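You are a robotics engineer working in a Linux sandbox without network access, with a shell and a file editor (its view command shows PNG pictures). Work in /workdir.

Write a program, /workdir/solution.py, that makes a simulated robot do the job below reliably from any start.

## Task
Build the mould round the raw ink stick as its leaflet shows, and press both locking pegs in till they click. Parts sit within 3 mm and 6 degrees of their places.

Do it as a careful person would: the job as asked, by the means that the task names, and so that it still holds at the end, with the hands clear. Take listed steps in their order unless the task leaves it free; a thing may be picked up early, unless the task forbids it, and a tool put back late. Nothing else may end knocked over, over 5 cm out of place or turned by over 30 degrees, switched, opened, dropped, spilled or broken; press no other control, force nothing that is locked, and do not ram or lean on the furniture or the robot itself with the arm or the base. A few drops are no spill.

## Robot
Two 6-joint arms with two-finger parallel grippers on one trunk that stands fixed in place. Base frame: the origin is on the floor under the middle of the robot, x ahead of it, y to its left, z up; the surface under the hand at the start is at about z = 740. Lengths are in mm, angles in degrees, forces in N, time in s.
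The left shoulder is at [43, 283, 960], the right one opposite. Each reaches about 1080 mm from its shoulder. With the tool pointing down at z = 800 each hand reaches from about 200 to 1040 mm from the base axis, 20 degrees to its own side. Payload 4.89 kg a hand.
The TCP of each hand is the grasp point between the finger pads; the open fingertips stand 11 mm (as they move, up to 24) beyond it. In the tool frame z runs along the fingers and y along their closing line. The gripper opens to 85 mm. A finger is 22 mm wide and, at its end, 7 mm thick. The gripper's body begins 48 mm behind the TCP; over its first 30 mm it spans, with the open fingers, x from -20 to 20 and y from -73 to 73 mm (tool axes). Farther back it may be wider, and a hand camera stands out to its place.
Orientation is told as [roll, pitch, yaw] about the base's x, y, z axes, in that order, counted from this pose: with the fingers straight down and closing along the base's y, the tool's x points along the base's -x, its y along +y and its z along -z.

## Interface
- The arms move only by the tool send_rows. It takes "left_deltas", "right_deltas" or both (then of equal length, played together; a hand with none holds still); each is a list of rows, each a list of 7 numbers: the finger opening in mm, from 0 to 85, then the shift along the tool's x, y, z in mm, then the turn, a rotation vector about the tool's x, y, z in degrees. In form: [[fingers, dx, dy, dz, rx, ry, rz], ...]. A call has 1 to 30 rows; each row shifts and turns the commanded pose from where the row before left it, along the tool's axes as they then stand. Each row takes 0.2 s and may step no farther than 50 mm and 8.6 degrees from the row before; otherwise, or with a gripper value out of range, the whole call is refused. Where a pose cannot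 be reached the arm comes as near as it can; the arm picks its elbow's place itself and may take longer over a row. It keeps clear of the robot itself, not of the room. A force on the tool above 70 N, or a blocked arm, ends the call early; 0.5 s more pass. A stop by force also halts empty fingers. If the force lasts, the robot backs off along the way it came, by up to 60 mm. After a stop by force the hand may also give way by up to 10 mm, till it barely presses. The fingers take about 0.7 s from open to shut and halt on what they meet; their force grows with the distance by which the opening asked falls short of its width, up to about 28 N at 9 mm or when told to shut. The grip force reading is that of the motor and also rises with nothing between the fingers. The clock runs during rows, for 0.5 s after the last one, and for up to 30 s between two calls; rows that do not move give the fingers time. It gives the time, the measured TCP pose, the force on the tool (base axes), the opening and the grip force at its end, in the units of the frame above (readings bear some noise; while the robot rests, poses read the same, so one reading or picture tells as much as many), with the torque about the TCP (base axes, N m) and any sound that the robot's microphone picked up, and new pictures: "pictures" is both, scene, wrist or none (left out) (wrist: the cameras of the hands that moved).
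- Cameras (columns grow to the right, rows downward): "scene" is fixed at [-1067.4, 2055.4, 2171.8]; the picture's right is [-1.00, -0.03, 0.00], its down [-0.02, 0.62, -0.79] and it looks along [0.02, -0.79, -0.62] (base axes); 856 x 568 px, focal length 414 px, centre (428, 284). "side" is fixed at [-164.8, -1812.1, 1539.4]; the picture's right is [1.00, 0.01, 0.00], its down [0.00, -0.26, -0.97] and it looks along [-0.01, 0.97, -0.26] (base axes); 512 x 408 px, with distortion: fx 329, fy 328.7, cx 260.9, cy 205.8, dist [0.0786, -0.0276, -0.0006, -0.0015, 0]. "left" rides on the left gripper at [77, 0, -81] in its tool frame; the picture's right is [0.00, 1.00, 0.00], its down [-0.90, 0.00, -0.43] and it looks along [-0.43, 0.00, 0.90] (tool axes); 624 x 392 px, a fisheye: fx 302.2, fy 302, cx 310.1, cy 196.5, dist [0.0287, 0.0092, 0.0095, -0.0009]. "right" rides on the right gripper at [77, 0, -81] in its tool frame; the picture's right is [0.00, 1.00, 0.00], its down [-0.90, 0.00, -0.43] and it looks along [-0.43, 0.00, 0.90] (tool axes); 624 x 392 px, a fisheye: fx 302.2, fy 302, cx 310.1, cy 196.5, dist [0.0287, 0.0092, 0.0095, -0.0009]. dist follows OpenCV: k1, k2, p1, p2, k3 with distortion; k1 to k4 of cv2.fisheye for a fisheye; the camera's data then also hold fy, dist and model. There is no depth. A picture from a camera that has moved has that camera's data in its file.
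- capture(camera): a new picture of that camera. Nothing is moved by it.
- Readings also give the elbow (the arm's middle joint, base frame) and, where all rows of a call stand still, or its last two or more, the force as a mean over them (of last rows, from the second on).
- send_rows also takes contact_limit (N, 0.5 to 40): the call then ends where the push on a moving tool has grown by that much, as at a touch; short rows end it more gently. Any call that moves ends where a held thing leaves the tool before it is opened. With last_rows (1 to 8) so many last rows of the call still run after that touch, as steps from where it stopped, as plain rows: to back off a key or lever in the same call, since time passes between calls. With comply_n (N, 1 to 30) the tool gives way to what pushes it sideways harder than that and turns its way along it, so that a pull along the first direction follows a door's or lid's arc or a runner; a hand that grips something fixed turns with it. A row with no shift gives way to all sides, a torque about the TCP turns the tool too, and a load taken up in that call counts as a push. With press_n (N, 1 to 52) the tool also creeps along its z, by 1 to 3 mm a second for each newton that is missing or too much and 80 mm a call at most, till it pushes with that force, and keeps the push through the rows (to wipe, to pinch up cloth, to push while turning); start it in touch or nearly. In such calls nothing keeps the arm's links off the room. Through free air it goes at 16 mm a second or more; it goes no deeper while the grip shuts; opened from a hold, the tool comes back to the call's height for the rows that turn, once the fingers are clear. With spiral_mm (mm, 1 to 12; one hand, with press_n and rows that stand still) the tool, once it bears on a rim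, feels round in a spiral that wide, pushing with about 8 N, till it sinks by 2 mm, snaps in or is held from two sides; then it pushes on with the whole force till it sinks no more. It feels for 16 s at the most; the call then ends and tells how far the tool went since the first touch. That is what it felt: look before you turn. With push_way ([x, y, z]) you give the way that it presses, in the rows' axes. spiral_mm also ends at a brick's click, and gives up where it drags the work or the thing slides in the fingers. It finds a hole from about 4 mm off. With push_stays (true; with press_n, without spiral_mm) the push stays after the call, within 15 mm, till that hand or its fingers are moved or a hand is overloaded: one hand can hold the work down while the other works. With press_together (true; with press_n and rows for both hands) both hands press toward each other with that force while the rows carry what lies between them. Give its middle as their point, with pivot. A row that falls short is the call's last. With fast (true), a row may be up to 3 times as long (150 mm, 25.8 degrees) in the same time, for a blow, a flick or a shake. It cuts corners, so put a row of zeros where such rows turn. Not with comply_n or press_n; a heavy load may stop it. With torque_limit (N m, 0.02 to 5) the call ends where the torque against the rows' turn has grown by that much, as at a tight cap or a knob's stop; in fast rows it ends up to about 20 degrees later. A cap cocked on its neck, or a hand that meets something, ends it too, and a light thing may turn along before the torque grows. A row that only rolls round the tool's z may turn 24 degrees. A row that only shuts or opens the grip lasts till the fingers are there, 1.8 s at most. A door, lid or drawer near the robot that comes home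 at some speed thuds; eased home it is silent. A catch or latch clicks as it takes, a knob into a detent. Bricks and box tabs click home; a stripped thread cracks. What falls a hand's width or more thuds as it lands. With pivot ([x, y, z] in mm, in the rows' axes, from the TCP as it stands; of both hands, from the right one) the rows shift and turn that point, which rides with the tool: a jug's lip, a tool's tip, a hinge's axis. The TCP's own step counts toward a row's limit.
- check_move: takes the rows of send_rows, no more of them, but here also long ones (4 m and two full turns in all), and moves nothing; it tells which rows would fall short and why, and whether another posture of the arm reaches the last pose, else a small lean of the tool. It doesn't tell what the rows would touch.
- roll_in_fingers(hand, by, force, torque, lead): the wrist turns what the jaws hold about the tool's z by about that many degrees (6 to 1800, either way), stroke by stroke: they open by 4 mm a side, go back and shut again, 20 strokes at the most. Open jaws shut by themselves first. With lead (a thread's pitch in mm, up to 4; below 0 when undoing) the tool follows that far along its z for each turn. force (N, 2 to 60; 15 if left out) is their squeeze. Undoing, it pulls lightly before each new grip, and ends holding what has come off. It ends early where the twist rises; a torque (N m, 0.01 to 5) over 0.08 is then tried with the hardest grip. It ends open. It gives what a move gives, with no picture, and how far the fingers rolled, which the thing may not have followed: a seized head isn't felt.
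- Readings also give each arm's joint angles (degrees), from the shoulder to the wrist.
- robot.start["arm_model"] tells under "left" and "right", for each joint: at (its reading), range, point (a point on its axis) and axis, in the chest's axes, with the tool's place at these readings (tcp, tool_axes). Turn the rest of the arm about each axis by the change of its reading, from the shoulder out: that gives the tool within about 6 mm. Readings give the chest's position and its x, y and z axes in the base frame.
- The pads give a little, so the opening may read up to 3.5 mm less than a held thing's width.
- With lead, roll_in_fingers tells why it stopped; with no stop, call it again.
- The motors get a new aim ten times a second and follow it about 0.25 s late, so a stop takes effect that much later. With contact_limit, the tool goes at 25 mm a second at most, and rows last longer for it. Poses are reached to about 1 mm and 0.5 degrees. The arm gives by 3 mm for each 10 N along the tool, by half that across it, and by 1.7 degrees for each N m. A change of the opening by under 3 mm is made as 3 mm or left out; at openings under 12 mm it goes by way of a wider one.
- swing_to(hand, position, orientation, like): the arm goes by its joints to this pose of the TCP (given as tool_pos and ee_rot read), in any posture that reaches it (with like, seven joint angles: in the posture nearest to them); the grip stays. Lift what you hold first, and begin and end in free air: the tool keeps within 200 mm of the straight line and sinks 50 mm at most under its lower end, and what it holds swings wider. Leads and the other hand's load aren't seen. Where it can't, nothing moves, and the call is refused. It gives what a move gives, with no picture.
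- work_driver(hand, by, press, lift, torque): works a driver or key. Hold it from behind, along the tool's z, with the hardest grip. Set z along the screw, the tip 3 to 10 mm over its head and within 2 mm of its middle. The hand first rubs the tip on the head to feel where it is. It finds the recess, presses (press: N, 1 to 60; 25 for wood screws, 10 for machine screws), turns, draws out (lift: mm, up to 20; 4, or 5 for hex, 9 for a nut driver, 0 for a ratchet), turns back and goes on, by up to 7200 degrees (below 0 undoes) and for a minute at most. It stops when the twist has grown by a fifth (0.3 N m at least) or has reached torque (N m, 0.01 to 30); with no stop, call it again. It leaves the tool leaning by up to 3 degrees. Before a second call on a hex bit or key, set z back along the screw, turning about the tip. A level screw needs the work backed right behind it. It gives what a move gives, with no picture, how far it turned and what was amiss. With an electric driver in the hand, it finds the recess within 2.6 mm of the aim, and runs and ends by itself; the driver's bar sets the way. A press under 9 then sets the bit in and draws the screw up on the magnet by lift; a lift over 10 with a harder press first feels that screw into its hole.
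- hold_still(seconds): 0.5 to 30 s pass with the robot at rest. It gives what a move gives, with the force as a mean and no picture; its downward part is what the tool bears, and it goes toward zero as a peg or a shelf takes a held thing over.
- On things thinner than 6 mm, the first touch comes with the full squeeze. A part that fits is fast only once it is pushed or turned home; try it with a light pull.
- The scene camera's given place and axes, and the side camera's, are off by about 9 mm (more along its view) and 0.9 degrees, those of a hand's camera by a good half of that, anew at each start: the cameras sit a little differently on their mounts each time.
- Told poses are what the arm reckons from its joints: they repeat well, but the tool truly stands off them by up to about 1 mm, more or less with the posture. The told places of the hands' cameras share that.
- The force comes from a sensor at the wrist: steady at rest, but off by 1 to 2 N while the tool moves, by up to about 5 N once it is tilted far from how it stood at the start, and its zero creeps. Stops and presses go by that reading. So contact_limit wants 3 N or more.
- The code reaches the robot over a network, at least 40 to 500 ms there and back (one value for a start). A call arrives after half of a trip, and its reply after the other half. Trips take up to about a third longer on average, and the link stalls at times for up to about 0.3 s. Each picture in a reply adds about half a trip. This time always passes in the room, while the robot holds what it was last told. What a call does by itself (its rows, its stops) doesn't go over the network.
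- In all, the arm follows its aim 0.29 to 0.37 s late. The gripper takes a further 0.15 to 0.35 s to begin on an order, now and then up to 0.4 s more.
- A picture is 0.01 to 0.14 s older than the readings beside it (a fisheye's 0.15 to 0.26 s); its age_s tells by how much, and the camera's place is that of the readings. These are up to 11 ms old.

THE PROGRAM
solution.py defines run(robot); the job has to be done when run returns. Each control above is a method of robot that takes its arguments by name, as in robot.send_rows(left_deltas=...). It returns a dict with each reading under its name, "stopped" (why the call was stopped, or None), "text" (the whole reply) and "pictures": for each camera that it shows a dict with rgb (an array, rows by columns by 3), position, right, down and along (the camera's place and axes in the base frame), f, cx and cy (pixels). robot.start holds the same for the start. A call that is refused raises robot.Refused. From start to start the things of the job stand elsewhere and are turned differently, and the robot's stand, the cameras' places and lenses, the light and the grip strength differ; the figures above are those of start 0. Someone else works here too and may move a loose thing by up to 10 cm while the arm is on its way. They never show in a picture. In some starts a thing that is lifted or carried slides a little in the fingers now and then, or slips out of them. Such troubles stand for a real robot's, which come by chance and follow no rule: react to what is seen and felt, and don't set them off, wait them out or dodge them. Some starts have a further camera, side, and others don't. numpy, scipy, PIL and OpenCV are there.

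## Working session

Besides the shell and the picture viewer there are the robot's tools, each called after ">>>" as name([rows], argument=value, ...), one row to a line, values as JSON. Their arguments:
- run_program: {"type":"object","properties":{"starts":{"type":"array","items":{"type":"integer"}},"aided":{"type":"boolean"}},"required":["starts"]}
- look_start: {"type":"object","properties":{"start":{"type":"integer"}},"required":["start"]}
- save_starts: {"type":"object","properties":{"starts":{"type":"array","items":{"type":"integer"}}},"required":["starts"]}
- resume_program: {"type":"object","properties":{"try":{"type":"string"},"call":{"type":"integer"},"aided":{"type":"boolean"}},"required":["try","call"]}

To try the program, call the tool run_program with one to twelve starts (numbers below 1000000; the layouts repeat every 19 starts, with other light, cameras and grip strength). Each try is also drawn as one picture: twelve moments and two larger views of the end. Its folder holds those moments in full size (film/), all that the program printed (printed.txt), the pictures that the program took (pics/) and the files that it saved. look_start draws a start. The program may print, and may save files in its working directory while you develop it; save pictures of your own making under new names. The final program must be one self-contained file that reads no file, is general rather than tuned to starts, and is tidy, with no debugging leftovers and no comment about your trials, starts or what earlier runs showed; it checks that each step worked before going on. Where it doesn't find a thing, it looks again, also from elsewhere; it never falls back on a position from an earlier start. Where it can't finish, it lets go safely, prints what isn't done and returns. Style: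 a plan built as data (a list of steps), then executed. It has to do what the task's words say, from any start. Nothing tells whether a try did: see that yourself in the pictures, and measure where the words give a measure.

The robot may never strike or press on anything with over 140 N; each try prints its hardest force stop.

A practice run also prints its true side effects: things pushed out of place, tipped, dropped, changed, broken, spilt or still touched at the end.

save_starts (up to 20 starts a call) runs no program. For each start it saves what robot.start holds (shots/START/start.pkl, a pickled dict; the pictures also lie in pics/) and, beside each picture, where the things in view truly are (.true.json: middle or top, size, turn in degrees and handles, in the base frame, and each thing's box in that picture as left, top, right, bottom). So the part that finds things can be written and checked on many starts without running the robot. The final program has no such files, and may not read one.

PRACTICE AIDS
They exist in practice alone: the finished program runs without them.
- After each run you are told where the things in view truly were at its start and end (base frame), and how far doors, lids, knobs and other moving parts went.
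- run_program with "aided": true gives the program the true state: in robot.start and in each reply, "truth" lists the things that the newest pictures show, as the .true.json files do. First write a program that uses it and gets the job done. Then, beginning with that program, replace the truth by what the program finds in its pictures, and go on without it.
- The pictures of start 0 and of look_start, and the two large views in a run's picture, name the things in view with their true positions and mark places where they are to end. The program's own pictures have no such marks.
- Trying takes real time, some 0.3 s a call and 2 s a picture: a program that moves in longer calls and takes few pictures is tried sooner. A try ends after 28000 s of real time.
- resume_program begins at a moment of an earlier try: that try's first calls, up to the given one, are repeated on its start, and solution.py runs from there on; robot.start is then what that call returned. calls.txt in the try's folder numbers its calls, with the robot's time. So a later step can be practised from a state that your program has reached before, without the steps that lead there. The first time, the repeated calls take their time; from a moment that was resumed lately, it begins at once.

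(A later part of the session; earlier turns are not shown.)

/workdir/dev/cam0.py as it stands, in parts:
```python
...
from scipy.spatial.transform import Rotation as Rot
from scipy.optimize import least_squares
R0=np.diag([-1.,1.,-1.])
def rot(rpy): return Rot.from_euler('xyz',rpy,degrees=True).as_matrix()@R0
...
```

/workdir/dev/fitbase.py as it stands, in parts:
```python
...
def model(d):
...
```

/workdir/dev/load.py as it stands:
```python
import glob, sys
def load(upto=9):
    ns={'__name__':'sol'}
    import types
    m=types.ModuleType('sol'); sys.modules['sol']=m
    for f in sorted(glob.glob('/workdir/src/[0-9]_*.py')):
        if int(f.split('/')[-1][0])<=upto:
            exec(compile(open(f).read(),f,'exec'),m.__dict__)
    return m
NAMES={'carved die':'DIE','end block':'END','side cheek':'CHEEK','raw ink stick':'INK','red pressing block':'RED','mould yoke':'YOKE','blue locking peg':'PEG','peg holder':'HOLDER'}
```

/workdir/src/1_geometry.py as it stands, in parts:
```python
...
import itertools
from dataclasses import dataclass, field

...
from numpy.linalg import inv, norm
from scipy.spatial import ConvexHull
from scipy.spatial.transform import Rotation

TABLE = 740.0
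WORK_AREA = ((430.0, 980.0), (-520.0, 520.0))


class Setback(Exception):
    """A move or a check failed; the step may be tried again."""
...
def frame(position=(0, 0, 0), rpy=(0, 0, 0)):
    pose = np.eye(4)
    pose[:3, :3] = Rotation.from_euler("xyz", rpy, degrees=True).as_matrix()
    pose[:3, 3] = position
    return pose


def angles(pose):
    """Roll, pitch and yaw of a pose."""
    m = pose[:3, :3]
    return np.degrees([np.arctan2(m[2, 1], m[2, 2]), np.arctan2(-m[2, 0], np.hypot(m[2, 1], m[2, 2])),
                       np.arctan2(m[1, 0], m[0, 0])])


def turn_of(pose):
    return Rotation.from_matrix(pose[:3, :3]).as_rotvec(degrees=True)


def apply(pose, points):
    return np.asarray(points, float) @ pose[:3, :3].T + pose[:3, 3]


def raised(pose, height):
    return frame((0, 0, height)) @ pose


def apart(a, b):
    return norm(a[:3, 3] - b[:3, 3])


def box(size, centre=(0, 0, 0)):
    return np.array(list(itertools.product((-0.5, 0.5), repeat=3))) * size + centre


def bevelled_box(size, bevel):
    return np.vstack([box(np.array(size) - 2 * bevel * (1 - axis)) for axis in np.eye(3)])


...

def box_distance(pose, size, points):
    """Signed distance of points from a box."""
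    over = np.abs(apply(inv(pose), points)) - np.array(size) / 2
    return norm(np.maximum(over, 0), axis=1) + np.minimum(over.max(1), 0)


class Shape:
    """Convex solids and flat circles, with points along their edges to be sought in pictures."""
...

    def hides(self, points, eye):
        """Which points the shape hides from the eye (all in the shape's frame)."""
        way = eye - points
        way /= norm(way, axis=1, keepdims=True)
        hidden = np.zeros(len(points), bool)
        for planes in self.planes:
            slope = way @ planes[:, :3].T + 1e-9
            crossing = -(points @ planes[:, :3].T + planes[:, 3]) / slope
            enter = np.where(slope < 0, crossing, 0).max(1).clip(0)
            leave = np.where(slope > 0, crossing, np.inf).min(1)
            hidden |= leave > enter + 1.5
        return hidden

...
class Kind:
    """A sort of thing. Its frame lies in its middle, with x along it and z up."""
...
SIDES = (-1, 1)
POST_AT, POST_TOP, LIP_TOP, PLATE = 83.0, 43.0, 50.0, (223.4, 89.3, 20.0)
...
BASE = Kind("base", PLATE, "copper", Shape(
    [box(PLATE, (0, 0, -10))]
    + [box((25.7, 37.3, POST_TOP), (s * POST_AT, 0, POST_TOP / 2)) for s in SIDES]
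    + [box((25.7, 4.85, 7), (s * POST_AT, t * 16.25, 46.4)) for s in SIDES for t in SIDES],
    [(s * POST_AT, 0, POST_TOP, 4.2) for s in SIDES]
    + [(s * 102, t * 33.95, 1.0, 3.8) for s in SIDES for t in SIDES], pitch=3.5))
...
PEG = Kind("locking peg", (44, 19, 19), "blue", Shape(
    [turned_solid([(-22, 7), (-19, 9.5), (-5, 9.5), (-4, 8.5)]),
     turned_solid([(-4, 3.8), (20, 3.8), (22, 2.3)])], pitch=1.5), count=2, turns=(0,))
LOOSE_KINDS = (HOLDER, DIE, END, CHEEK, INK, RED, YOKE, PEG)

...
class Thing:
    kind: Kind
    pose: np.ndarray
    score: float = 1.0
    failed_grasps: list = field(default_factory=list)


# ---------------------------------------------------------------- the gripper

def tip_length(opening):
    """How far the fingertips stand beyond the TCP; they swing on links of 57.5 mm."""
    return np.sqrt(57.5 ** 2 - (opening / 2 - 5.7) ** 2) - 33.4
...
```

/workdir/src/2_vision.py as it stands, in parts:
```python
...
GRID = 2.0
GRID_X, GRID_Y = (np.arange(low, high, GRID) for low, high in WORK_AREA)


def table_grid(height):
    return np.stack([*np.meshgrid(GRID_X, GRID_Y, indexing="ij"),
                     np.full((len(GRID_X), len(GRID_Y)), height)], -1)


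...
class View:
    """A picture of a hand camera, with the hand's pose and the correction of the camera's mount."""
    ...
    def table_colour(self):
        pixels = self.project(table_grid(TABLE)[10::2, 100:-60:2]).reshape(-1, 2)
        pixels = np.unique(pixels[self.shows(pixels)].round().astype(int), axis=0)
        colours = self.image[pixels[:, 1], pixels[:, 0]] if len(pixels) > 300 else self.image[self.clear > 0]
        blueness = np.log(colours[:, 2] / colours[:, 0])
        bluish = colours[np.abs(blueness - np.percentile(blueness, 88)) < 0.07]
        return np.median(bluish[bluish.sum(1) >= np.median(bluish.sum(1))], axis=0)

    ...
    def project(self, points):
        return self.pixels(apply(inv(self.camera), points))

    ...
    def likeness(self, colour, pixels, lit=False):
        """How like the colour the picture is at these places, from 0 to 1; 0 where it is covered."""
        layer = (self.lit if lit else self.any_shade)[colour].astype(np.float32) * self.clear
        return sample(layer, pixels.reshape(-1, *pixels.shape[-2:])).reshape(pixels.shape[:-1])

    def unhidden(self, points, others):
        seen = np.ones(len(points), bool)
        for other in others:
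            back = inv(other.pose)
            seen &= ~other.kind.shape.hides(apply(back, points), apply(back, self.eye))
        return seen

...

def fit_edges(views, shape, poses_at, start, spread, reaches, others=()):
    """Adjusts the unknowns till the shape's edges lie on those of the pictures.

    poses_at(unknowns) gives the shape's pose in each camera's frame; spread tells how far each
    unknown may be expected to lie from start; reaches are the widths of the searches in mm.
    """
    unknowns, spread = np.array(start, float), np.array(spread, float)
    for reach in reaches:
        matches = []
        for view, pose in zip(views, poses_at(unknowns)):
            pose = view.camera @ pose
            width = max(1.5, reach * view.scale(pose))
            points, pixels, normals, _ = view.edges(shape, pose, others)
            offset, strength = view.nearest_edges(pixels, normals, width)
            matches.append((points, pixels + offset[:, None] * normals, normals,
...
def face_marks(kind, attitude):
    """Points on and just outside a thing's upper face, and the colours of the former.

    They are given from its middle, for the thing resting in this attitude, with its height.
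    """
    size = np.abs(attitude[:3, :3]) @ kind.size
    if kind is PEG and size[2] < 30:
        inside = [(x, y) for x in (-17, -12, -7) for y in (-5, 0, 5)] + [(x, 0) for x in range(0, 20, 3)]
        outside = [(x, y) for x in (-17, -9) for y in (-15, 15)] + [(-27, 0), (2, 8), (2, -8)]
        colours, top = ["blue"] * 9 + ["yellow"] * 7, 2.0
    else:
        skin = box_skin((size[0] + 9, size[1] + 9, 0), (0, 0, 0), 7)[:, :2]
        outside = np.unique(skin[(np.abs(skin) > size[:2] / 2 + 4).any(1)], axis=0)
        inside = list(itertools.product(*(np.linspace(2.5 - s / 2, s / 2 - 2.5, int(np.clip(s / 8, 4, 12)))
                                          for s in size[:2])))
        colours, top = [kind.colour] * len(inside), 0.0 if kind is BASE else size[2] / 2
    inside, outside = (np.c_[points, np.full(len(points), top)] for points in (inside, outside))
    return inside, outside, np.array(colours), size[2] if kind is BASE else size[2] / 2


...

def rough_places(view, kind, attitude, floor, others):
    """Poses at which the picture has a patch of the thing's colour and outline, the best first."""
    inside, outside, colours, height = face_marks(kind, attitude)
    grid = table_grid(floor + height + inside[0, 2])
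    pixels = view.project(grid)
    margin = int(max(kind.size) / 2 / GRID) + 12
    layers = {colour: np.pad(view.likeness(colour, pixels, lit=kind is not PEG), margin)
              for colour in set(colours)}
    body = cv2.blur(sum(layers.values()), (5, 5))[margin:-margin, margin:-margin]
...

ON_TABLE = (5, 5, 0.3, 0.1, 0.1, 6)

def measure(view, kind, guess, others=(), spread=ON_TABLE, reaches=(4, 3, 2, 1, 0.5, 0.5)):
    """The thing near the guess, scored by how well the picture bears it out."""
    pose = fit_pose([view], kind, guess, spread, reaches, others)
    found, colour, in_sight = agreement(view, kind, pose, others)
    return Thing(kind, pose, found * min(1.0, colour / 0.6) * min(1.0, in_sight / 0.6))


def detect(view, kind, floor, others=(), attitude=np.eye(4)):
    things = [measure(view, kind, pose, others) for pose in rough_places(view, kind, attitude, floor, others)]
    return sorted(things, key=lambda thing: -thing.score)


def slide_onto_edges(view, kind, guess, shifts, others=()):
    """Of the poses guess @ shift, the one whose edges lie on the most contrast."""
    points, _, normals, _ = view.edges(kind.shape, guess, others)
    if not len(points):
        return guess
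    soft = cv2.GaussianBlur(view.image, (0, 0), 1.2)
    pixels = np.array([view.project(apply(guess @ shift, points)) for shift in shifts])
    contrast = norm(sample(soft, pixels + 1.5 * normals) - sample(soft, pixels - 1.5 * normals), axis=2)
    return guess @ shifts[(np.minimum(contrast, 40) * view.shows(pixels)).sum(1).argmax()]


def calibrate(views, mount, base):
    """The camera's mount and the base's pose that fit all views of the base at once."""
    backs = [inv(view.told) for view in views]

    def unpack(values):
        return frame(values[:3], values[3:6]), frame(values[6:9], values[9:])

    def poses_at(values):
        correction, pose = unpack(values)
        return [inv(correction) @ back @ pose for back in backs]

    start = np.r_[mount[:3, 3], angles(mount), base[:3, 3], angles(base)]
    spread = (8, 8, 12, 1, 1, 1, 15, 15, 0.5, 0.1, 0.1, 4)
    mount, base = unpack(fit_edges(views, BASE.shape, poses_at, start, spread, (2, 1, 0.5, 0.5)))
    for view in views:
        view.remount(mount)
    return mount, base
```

```bash
cd /workdir && cat > src/3_arm.py <<'EOF'


# ---------------------------------------------------------------- the arms

OPEN, SHUT = 85.0, 0.0
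TO_TOOL = np.array([-1.0, 1.0, -1.0])


def spelled(pose):
    """A pose as six numbers: position, roll, pitch and yaw."""
    return np.r_[pose[:3, 3], angles(pose)]


def posed(numbers):
    return frame(numbers[:3], numbers[3:])


def between(start, goal, step, turn):
    """Evenly spaced waypoints after start, up to goal."""
    count = np.ceil(max(norm(goal[:3] - start[:3]) / step, norm(goal[3:] - start[3:]) / turn, 1))
    return list(np.linspace(start, goal, int(count) + 1)[1:])


class Chain:
    """The joints of an arm, to tell which poses it reaches and how easily."""

    def __init__(self, model, chest, home):
        moving = norm(model["axis"], axis=1) > 0.5
        self.points = np.array(model["point"])[moving] + chest
        self.axes = np.array(model["axis"])[moving]
        self.room = (np.array(model["range"]) - np.array(model["at"])[:, None])[moving]
        self.home = home

    def forward(self, turns):
        """The hand's pose, and the joints' points and axes, after these turns from the home posture."""
        pose, points, axes = np.eye(4), [], []
        for point, axis, turn in zip(self.points, self.axes, turns):
            points.append(apply(pose, point))
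            axes.append(pose[:3, :3] @ axis)
            joint = np.eye(4)
            joint[:3, :3] = cv2.Rodrigues(axis * turn)[0]
            joint[:3, 3] = point - joint[:3, :3] @ point
            pose = pose @ joint
        return pose @ posed(self.home), np.array(points), np.array(axes)

    def play(self, waypoint):
        """Degrees left to the nearest joint limit at a waypoint; below 0 if it is out of reach."""
        turns = np.zeros(len(self.axes))
        for goal in between(self.home, waypoint, 150, 35) + [waypoint] * 5:
            goal = posed(goal)
            pose, points, axes = self.forward(turns)
            miss = np.r_[goal[:3, 3] - pose[:3, 3], 200 * np.radians(turn_of(goal @ inv(pose)))]
            slopes = np.hstack([np.cross(axes, pose[:3, 3] - points), 200 * axes])
            turns += np.linalg.solve(slopes @ slopes.T + 100 * np.eye(len(turns)), slopes @ miss)
        turns = np.degrees(turns)
        return min((turns - self.room[:, 0]).min(), (self.room[:, 1] - turns).min()) if norm(miss) < 1 else -1

    def waypoint(self, pose):
        """The waypoint of a pose, its yaw wound the way that the wrist can turn."""
        numbers = spelled(pose)
        bearing = np.degrees(np.arctan2(*(pose[:3, 3] - self.points[0])[1::-1]))
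        numbers[5] = (numbers[5] - bearing + 180) % 360 + bearing - 180
        return numbers

    def ease(self, *poses):
        return min(self.play(self.waypoint(pose)) for pose in poses)


class Arm:
    """An arm with its camera. Rows add up on the commanded pose, which is kept here as aim."""

    def __init__(self, robot, side):
        self.robot, self.side, self.reply = robot, side, robot.start
        self.sign = 1 if side == "left" else -1
        self.aim, self.asked = self.reading(), OPEN
        self.chain = Chain(robot.start["arm_model"][side], robot.start["chest position"], self.aim.copy())
        self.mount = np.eye(4)    # correction of the camera's told place
        self.base = None    # the base's pose as this arm reckons it
        self.held = None    # the thing in the fingers, with its pose in the hand's frame

    def reading(self):
        return np.r_[self.reply[f"{self.side}_tool_pos"], self.reply[f"{self.side}_ee_rot"]].astype(float)

    @property
    def pose(self):
        return posed(self.reading())

    @property
    def opening(self):
        return self.reply[f"{self.side}_opening"]

    def wound(self, pose, like):
        """The waypoint of a pose, with the yaw nearest to that of another waypoint."""
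        numbers = spelled(pose)
        numbers[5] += 360 * round((like[5] - numbers[5]) / 360)
        return numbers

    def send(self, waypoints, **options):
        """Sends one row for each waypoint; returns why the arm stopped early, or None."""
        self.heard = ""
        for first in range(0, len(waypoints), 30):
            path = [self.aim] + waypoints[first:first + 30]
            steps = [inv(posed(a)) @ posed(b) for a, b in zip(path, path[1:])]
            rows = [[self.asked, *(step[:3, 3] * TO_TOOL), *(turn_of(step) * TO_TOOL)] for step in steps]
            self.reply = self.robot.send_rows(**{f"{self.side}_deltas": np.round(rows, 4).tolist()},
                                              pictures="none", **options)
            self.heard += self.reply["text"]
            self.aim = path[-1]
            if self.reply["stopped"]:
                self.aim = min(path, key=lambda waypoint: self.miss(waypoint).max()).copy()
                self.aim[2] = self.reading()[2]
            if self.miss(self.aim).max() > 3:
                self.aim = self.wound(self.pose, self.aim)
                return self.reply["stopped"] or "the arm fell short"
            if self.reply["stopped"]:
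                return self.reply["stopped"]
        return None

    def miss(self, waypoint):
        """How far the hand is from a waypoint, in mm and in thirds of a degree."""
        return np.array([apart(self.pose, posed(waypoint)), 3 * norm(turn_of(self.pose @ inv(posed(waypoint))))])

    def follow(self, waypoints, step=35.0):
        """Moves through waypoints in free air and comes to rest."""
        path = [self.aim]
        for waypoint in waypoints:
            path += between(path[-1], waypoint, step, 8) + [waypoint]
        stop = self.send(path[1:] + path[-1:] * 3)
        if stop:
            raise Setback(f"the {self.side} arm stopped: {stop}")

    def move(self, *poses, step=35.0):
        self.follow([self.wound(pose, self.aim) for pose in poses], step)

    def lift(self, height, step=8.0):
        self.move(raised(posed(self.aim), height), step=step)

    def approach(self, pose):
        """Comes down onto a pose, and again with the miss taken off, till it is met closely."""
        order = pose
        for _ in range(4):
            self.move(raised(order, 10) @ frame(rpy=(0, 0, 2)), raised(order, 6), order, step=8)
            miss = spelled(inv(pose) @ self.pose)
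            if norm(miss[:3]) < 0.45 and norm(miss[3:]) < 0.2:
                break
            order = order @ inv(posed(miss))

    def feel(self, shifts, limit, step=1.0):
        """Moves slowly through places given from the present one; tells whether it met something."""
        start, path = self.aim.copy(), [self.aim]
        for shift in shifts:
            path += between(path[-1], start + np.r_[shift, 0, 0, 0], step, 8)
        return self.send(path[1:], contact_limit=limit) is not None

    def rest(self):
        self.follow([self.aim])

    def grip(self, opening):
        self.asked = float(opening)
        self.send([self.aim] * 4)

    def look(self):
        picture = self.robot.capture(camera=self.side)["pictures"][self.side]
        return View(picture, self.pose, self.opening, self.mount)
EOF
cat > dev/t_chain.py <<'EOF'
import sys,pickle,json,glob,time; sys.path.insert(0,'/workdir/dev')
from load import *
import numpy as np
S=load(3)
class R: pass
r=R(); r.start=pickle.load(open('shots/0/start.pkl','rb'))
print(r.start['chest position'],r.start['chest axes'])
for side,pat in (('left','runs/005_start0/cal0*.pkl'),('right','runs/005_start0/calr0*.pkl')):
    a=S.Arm(r,side)
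    at=np.array(r.start['arm_model'][side]['at'])
    for f in sorted(glob.glob(pat)):
        pic,tr,last=pickle.load(open(f,'rb'))
        q=np.array(last[side+'_joint angles'])
        pose=a.chain.forward(np.radians((q-at)[[0,1,3,4,5,6]]))[0]
        hp=S.frame(last[side+'_tool_pos'],last[side+'_ee_rot'])
        t=time.time(); e=a.chain.ease(hp)
        print(q,S.spelled(np.linalg.inv(hp)@pose).round(1),round(e,1),round(time.time()-t,4))
    for x in range(700,1000,20): print(x,round(a.chain.ease(S.frame((x,-100*a.sign,890),(0,0,90))),1),end='; ')
    print()
    for y in range(-180,181,10): print(y,round(a.chain.ease(S.frame((700,0,890),(0,0,y))),1),end='; ')
EOF
python3 dev/t_chain.py
```

```text
[0.2, 0.0, 960.0] [[1.0, 0.0, 0.0], [0.0, 1.0, 0.0], [0.0, 0.0, 1.0]]
[ 18.4  46.8   0.   67.1 114.   90.  108.5] [-0.4 -0.2 -0.1  0.  -0.   0. ] 65.2 0.0022
[ 15.6  48.    0.   61.8 109.9  90.  105.7] [ 0.1 -0.  -0.2  0.  -0.   0. ] 59.8 0.0017
[ 20.5  44.4   0.   70.  114.5  90.  110.6] [ 0.1 -0.2  0.1  0.  -0.   0.1] 64.5 0.0017
[ 18.4  44.9   0.   65.9 110.8  89.9  18.5] [-0.1  0.3 -0.8  0.   0.2  0.1] 64.0 0.0015
[ 16.8  45.8   0.   68.9 114.8  89.8 -73.3] [-0.9  0.4  0.1  0.   0.   0. ] 66.2 0.0017
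[ 15.5  47.8   0.   62.  109.9  89.8 -74.6] [-0.2  0.2  0.   0.   0.   0. ] 60.0 0.0016
[ 20.4  44.3   0.   70.1 114.5  89.8 -69.7] [-0.7  0.3 -0.2  0.   0.   0. ] 67.7 0.0019
700 50.2; 720 45.1; 740 39.2; 760 32.4; 780 23.8; 800 10.0; 820 -1; 840 -1; 860 -1; 880 -1; 900 -1; 920 -1; 940 -1; 960 -1; 980 -1; 
-180 18.2; -170 28.2; -160 38.2; -150 48.2; -140 58.2; -130 66.4; -120 66.4; -110 66.4; -100 66.4; -90 66.4; -80 66.4; -70 66.4; -60 66.4; -50 66.4; -40 66.4; -30 66.4; -20 66.4; -10 66.4; 0 66.5; 10 66.5; 20 66.5; 30 66.5; 40 66.5; 50 66.5; 60 66.5; 70 66.5; 80 66.5; 90 61.8; 100 51.8; 110 41.8; 120 31.8; 130 21.8; 140 11.8; 150 -11.8; 160 -1.8; 170 8.2; 180 18.2; [ 25.1  54.6   0.   52.4 107.2  89.9 -64.7] [ 0.7  0.1  0.2 -0.1 -0.1  0. ] 50.4 0.0019
[ 25.9  62.4   0.   34.2  96.8  89.9 -63.9] [ 0.1 -0.2 -0.2 -0.1 -0.1  0. ] 32.1 0.0018
[ 24.6  48.9   0.   61.8 110.8  89.9 -65.2] [ 0.2  0.3 -0.9  0.  -0.   0. ] 59.7 0.0016
[ 25.1  53.    0.   50.8 103.9  89.9  25.1] [ 0.4 -0.3  0.1 -0.1 -0.   0. ] 48.9 0.0016
[ 26.2  56.9   0.   47.8 105.   90.1 116.3] [ 0.3  1.2  0.4  0.1  0.1 -0. ] 45.9 0.0018
[ 26.   62.3   0.   34.4  96.9  90.1 116.1] [ 0.   0.5 -0.3 -0.   0.  -0. ] 32.6 0.0018
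[ 24.6  48.8   0.   61.8 110.8  90.1 114.7] [ 0.4  0.4  0.  -0.   0.  -0. ] 59.8 0.0016
700 50.1; 720 44.9; 740 39.0; 760 32.2; 780 23.5; 800 9.3; 820 -1; 840 -1; 860 -1; 880 -1; 900 -1; 920 -1; 940 -1; 960 -1; 980 -1; 
-180 18.2; -170 8.2; -160 -1.8; -150 -11.8; -140 11.8; -130 21.8; -120 31.8; -110 41.8; -100 51.8; -90 61.8; -80 66.5; -70 66.5; -60 66.5; -50 66.5; -40 66.5; -30 66.5; -20 66.5; -10 66.5; 0 66.5; 10 66.5; 20 66.4; 30 66.4; 40 66.4; 50 66.4; 60 66.4; 70 66.4; 80 66.4; 90 66.4; 100 66.4; 110 66.4; 120 66.4; 130 66.4; 140 58.2; 150 48.2; 160 38.2; 170 28.2; 180 18.2; 
```

```bash
cd /workdir && python3 - <<'EOF'
import re
p='src/1_geometry.py'; s=open(p).read()
s=s.replace('''TABLE = 740.0
WORK_AREA = ((430.0, 980.0), (-520.0, 520.0))
''','''TABLE = 740.0
''')
s=s.replace('''def box_distance(pose, size, points):
    """Signed distance of points from a box."""
    over = np.abs(apply(inv(pose), points)) - np.array(size) / 2
    return norm(np.maximum(over, 0), axis=1) + np.minimum(over.max(1), 0)


''','')
s=s.replace('''def apart(a, b):
    return norm(a[:3, 3] - b[:3, 3])
''','''def apart(a, b):
    return norm(a[:3, 3] - b[:3, 3])


def askew(a, b):
    return norm(turn_of(a @ inv(b)))


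def tilt(pose):
    return np.degrees(np.arccos(np.clip(pose[2, 2], -1, 1)))
''')
s=s.replace('''    def hides(self, points, eye):''','''    def distance(self, points):
        """How far points lie outside the shape at least (all in the shape's frame)."""
        return np.min([(points @ planes[:, :3].T + planes[:, 3]).max(1) for planes in self.planes], axis=0)

    def hides(self, points, eye):''')
s=s.replace('''LOOSE_KINDS = (''','''# Things that are only kept clear of. The leaflet's frame lies in the middle of its foot.
PINS = Kind("pins", PLATE, "yellow", Shape(
    [box((5, 5, 16.4), (s * u, v, 8.2)) for s in SIDES for u, v in ((52.8, 0), (45, 20.7), (45, -20.7))]))
LEAFLET = Kind("leaflet", (420, 12, 0), "white", Shape(
    [np.array([(s * 216, y, z) for s in SIDES for y, z in ((10, 0), (-190, 275), (-290, 0))])], pitch=50), count=3)
LOOSE_KINDS = (''')
s=s.replace('''    score: float = 1.0
    failed_grasps: list = field(default_factory=list)
''','''    score: float = 1.0

    def distance(self, points):
        return self.kind.shape.distance(apply(inv(self.pose), points))

    def overlaps(self, other):
        return min(a.distance(apply(b.pose, b.kind.shape.points)).min() for a, b in ((self, other), (other, self))) < -3
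''')
s=s.replace('from dataclasses import dataclass, field','from dataclasses import dataclass')
s=s.replace('from scipy.spatial import ConvexHull','from scipy.optimize import least_squares\nfrom scipy.spatial import ConvexHull')
open(p,'w').write(s)

p='src/2_vision.py'; s=open(p).read()
s=s.replace('''GRID_X, GRID_Y = (np.arange(low, high, GRID) for low, high in WORK_AREA)


def table_grid(height):
    return np.stack([*np.meshgrid(GRID_X, GRID_Y, indexing="ij"),
                     np.full((len(GRID_X), len(GRID_Y)), height)], -1)
''','''

def table_grid(height, half_width=540):
    x, y = np.meshgrid(np.arange(420, 1000, GRID), np.arange(-half_width, half_width, GRID), indexing="ij")
    return np.dstack([x, y, np.full(x.shape, height)])
''')
s=s.replace('''table_grid(TABLE)[10::2, 100:-60:2]''','''table_grid(TABLE, 380)[15::2, ::2]''')
s=s.replace('''        colours, top = ["blue"] * 9 + ["yellow"] * 7, 2.0
    else:''','''        colours, top = ["blue"] * 9 + ["yellow"] * 7, 2.0
    elif kind is LEAFLET:
        inside = [(x, y) for x in np.linspace(-206, 206, 40) for y in (0, -4)]
        outside = [(x, 9) for x in np.linspace(-206, 206, 20)] + [(x, -y) for x in (-218, 218) for y in range(5)]
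        colours, top = ["white"] * len(inside), 0.0
    else:''')
a=s.index('def rough_places'); b=s.index('ON_TABLE =')
s=s[:a]+'''def spot(view, kind, floor=TABLE, others=(), attitude=np.eye(4)):
    """The patches of a thing's colour and outline in the picture, as roughly placed things."""
    inside, outside, colours, height = face_marks(kind, attitude)
    grid = table_grid(floor + height + inside[0, 2], 1000 if kind is LEAFLET else 540)
    pixels = view.project(grid)
    margin = int(max(kind.size) / 2 / GRID) + 12
    layers = {colour: np.pad(view.likeness(colour, pixels, lit=kind is not PEG), margin)
              for colour in set(colours)}
    body = cv2.blur(sum(layers.values()), (5, 5))[margin:-margin, margin:-margin]
    cells = np.argwhere(body > 0.4)
    cells = cells[view.unhidden(grid[cells[:, 0], cells[:, 1]], others)]
    if len(cells) > 4000:
        cells = cells[(cells % 2 == 0).all(1)]
    if not len(cells):
        return []

    def cover(colour, marks, yaw):
        offsets = (apply(frame(rpy=(0, 0, yaw)), marks)[:, :2] / GRID).round().astype(int)
        spots = cells[:, None] + margin + offsets
        return layers[colour][spots[..., 0], spots[..., 1]].mean(1)

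    yaws = {PEG: range(0, 360, 9), LEAFLET: range(80, 101)}.get(kind, range(0, 180, 4 if kind.size[0] > 90 else 9))
    scores = np.array([np.mean([cover(colour, inside[colours == colour], yaw) for colour in layers], axis=0)
                       - cover(kind.colour, outside, yaw) for yaw in yaws])
    places = grid[cells[:, 0], cells[:, 1]] - (0, 0, inside[0, 2])
    best, things = scores.max(0), []
    while best.max() > 0.35 and len(things) < kind.count + 3:
        k = best.argmax()
        things.append(Thing(kind, frame(places[k], (0, 0, yaws[scores[:, k].argmax()])) @ attitude, best[k]))
        best[things[-1].distance(places) < 3] = 0
    return things


'''+s[b:]
a=s.index('def detect'); b=s.index('def slide_onto_edges')
s=s[:a]+'''def detect(view, kind, floor=TABLE, others=(), attitude=np.eye(4)):
    return [measure(view, kind, rough.pose, others) for rough in spot(view, kind, floor, others, attitude)]


def distinct(things):
    """The best scored things that do not run into each other."""
    kept = []
    for thing in sorted(things, key=lambda thing: -thing.score):
        if not any(thing.overlaps(other) for other in kept):
            kept.append(thing)
    return kept


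def sight_base(view):
    """The base as a camera sees it whose mount is not known yet."""
    found = [measure(view, BASE, raised(rough.pose, height), spread=(10, 10, 15, 1, 1, 4))
             for rough in spot(view, BASE)[:2] for height in (-10, 0, 10)]
    return max(found, key=lambda thing: thing.score, default=Thing(BASE, np.eye(4), 0))


'''+s[b:]
a=s.index('def calibrate')
s=s[:a]+'''def calibrate(views, sightings):
    """The camera's mount and the base's pose that fit all views of the base at once."""
    first = sightings[0]
    sightings = [min((pose, pose @ frame(rpy=(0, 0, 180))), key=lambda pose: askew(pose, first))
                 for pose in sightings]
    corners = [apply(inv(view.camera) @ pose, BASE.shape.corners) for view, pose in zip(views, sightings)]
    backs = [inv(view.told) for view in views]
    start = np.r_[np.zeros(6), first[:2, 3], TABLE + PLATE[2], 0, 0, angles(first)[2]]
    spread = np.array((8, 8, 12, 1, 1, 1, 15, 15, 0.5, 0.1, 0.1, 4))

    def poses_at(values):
        return [inv(posed(values[:6])) @ back @ posed(values[6:]) for back in backs]

    def misses(values):
        return np.concatenate([(values - start) / spread] + [
            (apply(pose, BASE.shape.corners) - seen).ravel() / 3 for pose, seen in zip(poses_at(values), corners)])

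    rough = least_squares(misses, start, loss="cauchy").x
    values = fit_edges(views, BASE.shape, poses_at, start, spread, (3, 2, 1, 0.5, 0.5), begin=rough)
    return posed(values[:6]), posed(values[6:])
'''
s=s.replace('def fit_edges(views, shape, poses_at, start, spread, reaches, others=()):','def fit_edges(views, shape, poses_at, start, spread, reaches, others=(), begin=None):')
s=s.replace("unknowns, spread = np.array(start, float), np.array(spread, float)","unknowns, spread = np.array(start if begin is None else begin, float), np.array(spread, float)")
open(p,'w').write(s)

p='src/3_arm.py'; s=open(p).read()
a=s.index('def spelled'); b=s.index('def between')
blk=s[a:b]; s=s[:a]+s[b:]
s=s.replace("3 * norm(turn_of(self.pose @ inv(posed(waypoint))))","3 * askew(self.pose, posed(waypoint))")
open(p,'w').write(s)
p='src/1_geometry.py'; s=open(p).read()
s=s.replace('def turn_of(pose):',blk+'def turn_of(pose):')
open(p,'w').write(s)
EOF
grep -n "def fit_edges" -A 34 src/2_vision.py
```

```text
134:def fit_edges(views, shape, poses_at, start, spread, reaches, others=(), begin=None):
135-    """Adjusts the unknowns till the shape's edges lie on those of the pictures.
136-
137-    poses_at(unknowns) gives the shape's pose in each camera's frame; spread tells how far each
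138-    unknown may be expected to lie from start; reaches are the widths of the searches in mm.
139-    """
140-    unknowns, spread = np.array(start if begin is None else begin, float), np.array(spread, float)
141-    for reach in reaches:
142-        matches = []
143-        for view, pose in zip(views, poses_at(unknowns)):
144-            pose = view.camera @ pose
145-            width = max(1.5, reach * view.scale(pose))
146-            points, pixels, normals, _ = view.edges(shape, pose, others)
147-            offset, strength = view.nearest_edges(pixels, normals, width)
148-            matches.append((points, pixels + offset[:, None] * normals, normals,
149-                            np.clip(strength / 30, 0, 1) * (strength > 6), np.full(len(points), width / 3)))
150-        trust, tolerance = (np.concatenate([match[k] for match in matches]) for k in (3, 4))
151-
152-        def misses(values):
153-            return np.concatenate([((view.pixels(apply(pose, points)) - found) * normals).sum(1)
154-                                   for view, pose, (points, found, normals, _, _)
155-                                   in zip(views, poses_at(values), matches)])
156-
157-        miss = misses(unknowns)
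158-        slopes = np.column_stack([(misses(unknowns + 0.01 * step) - miss) / 0.01
159-                                  for step in np.eye(len(unknowns))])
160-        change = np.zeros(len(unknowns))
161-        for slack in (3, 2, 1, 1):
162-            weight = trust / (1 + ((miss + slopes @ change) / (slack * tolerance)) ** 2)
163-            change = -np.linalg.solve(slopes.T * weight @ slopes + np.diag(spread ** -2),
164-                                      slopes.T * weight @ miss + (unknowns - start) / spread ** 2)
165-        unknowns += change
166-    return unknowns
167-
168-
```

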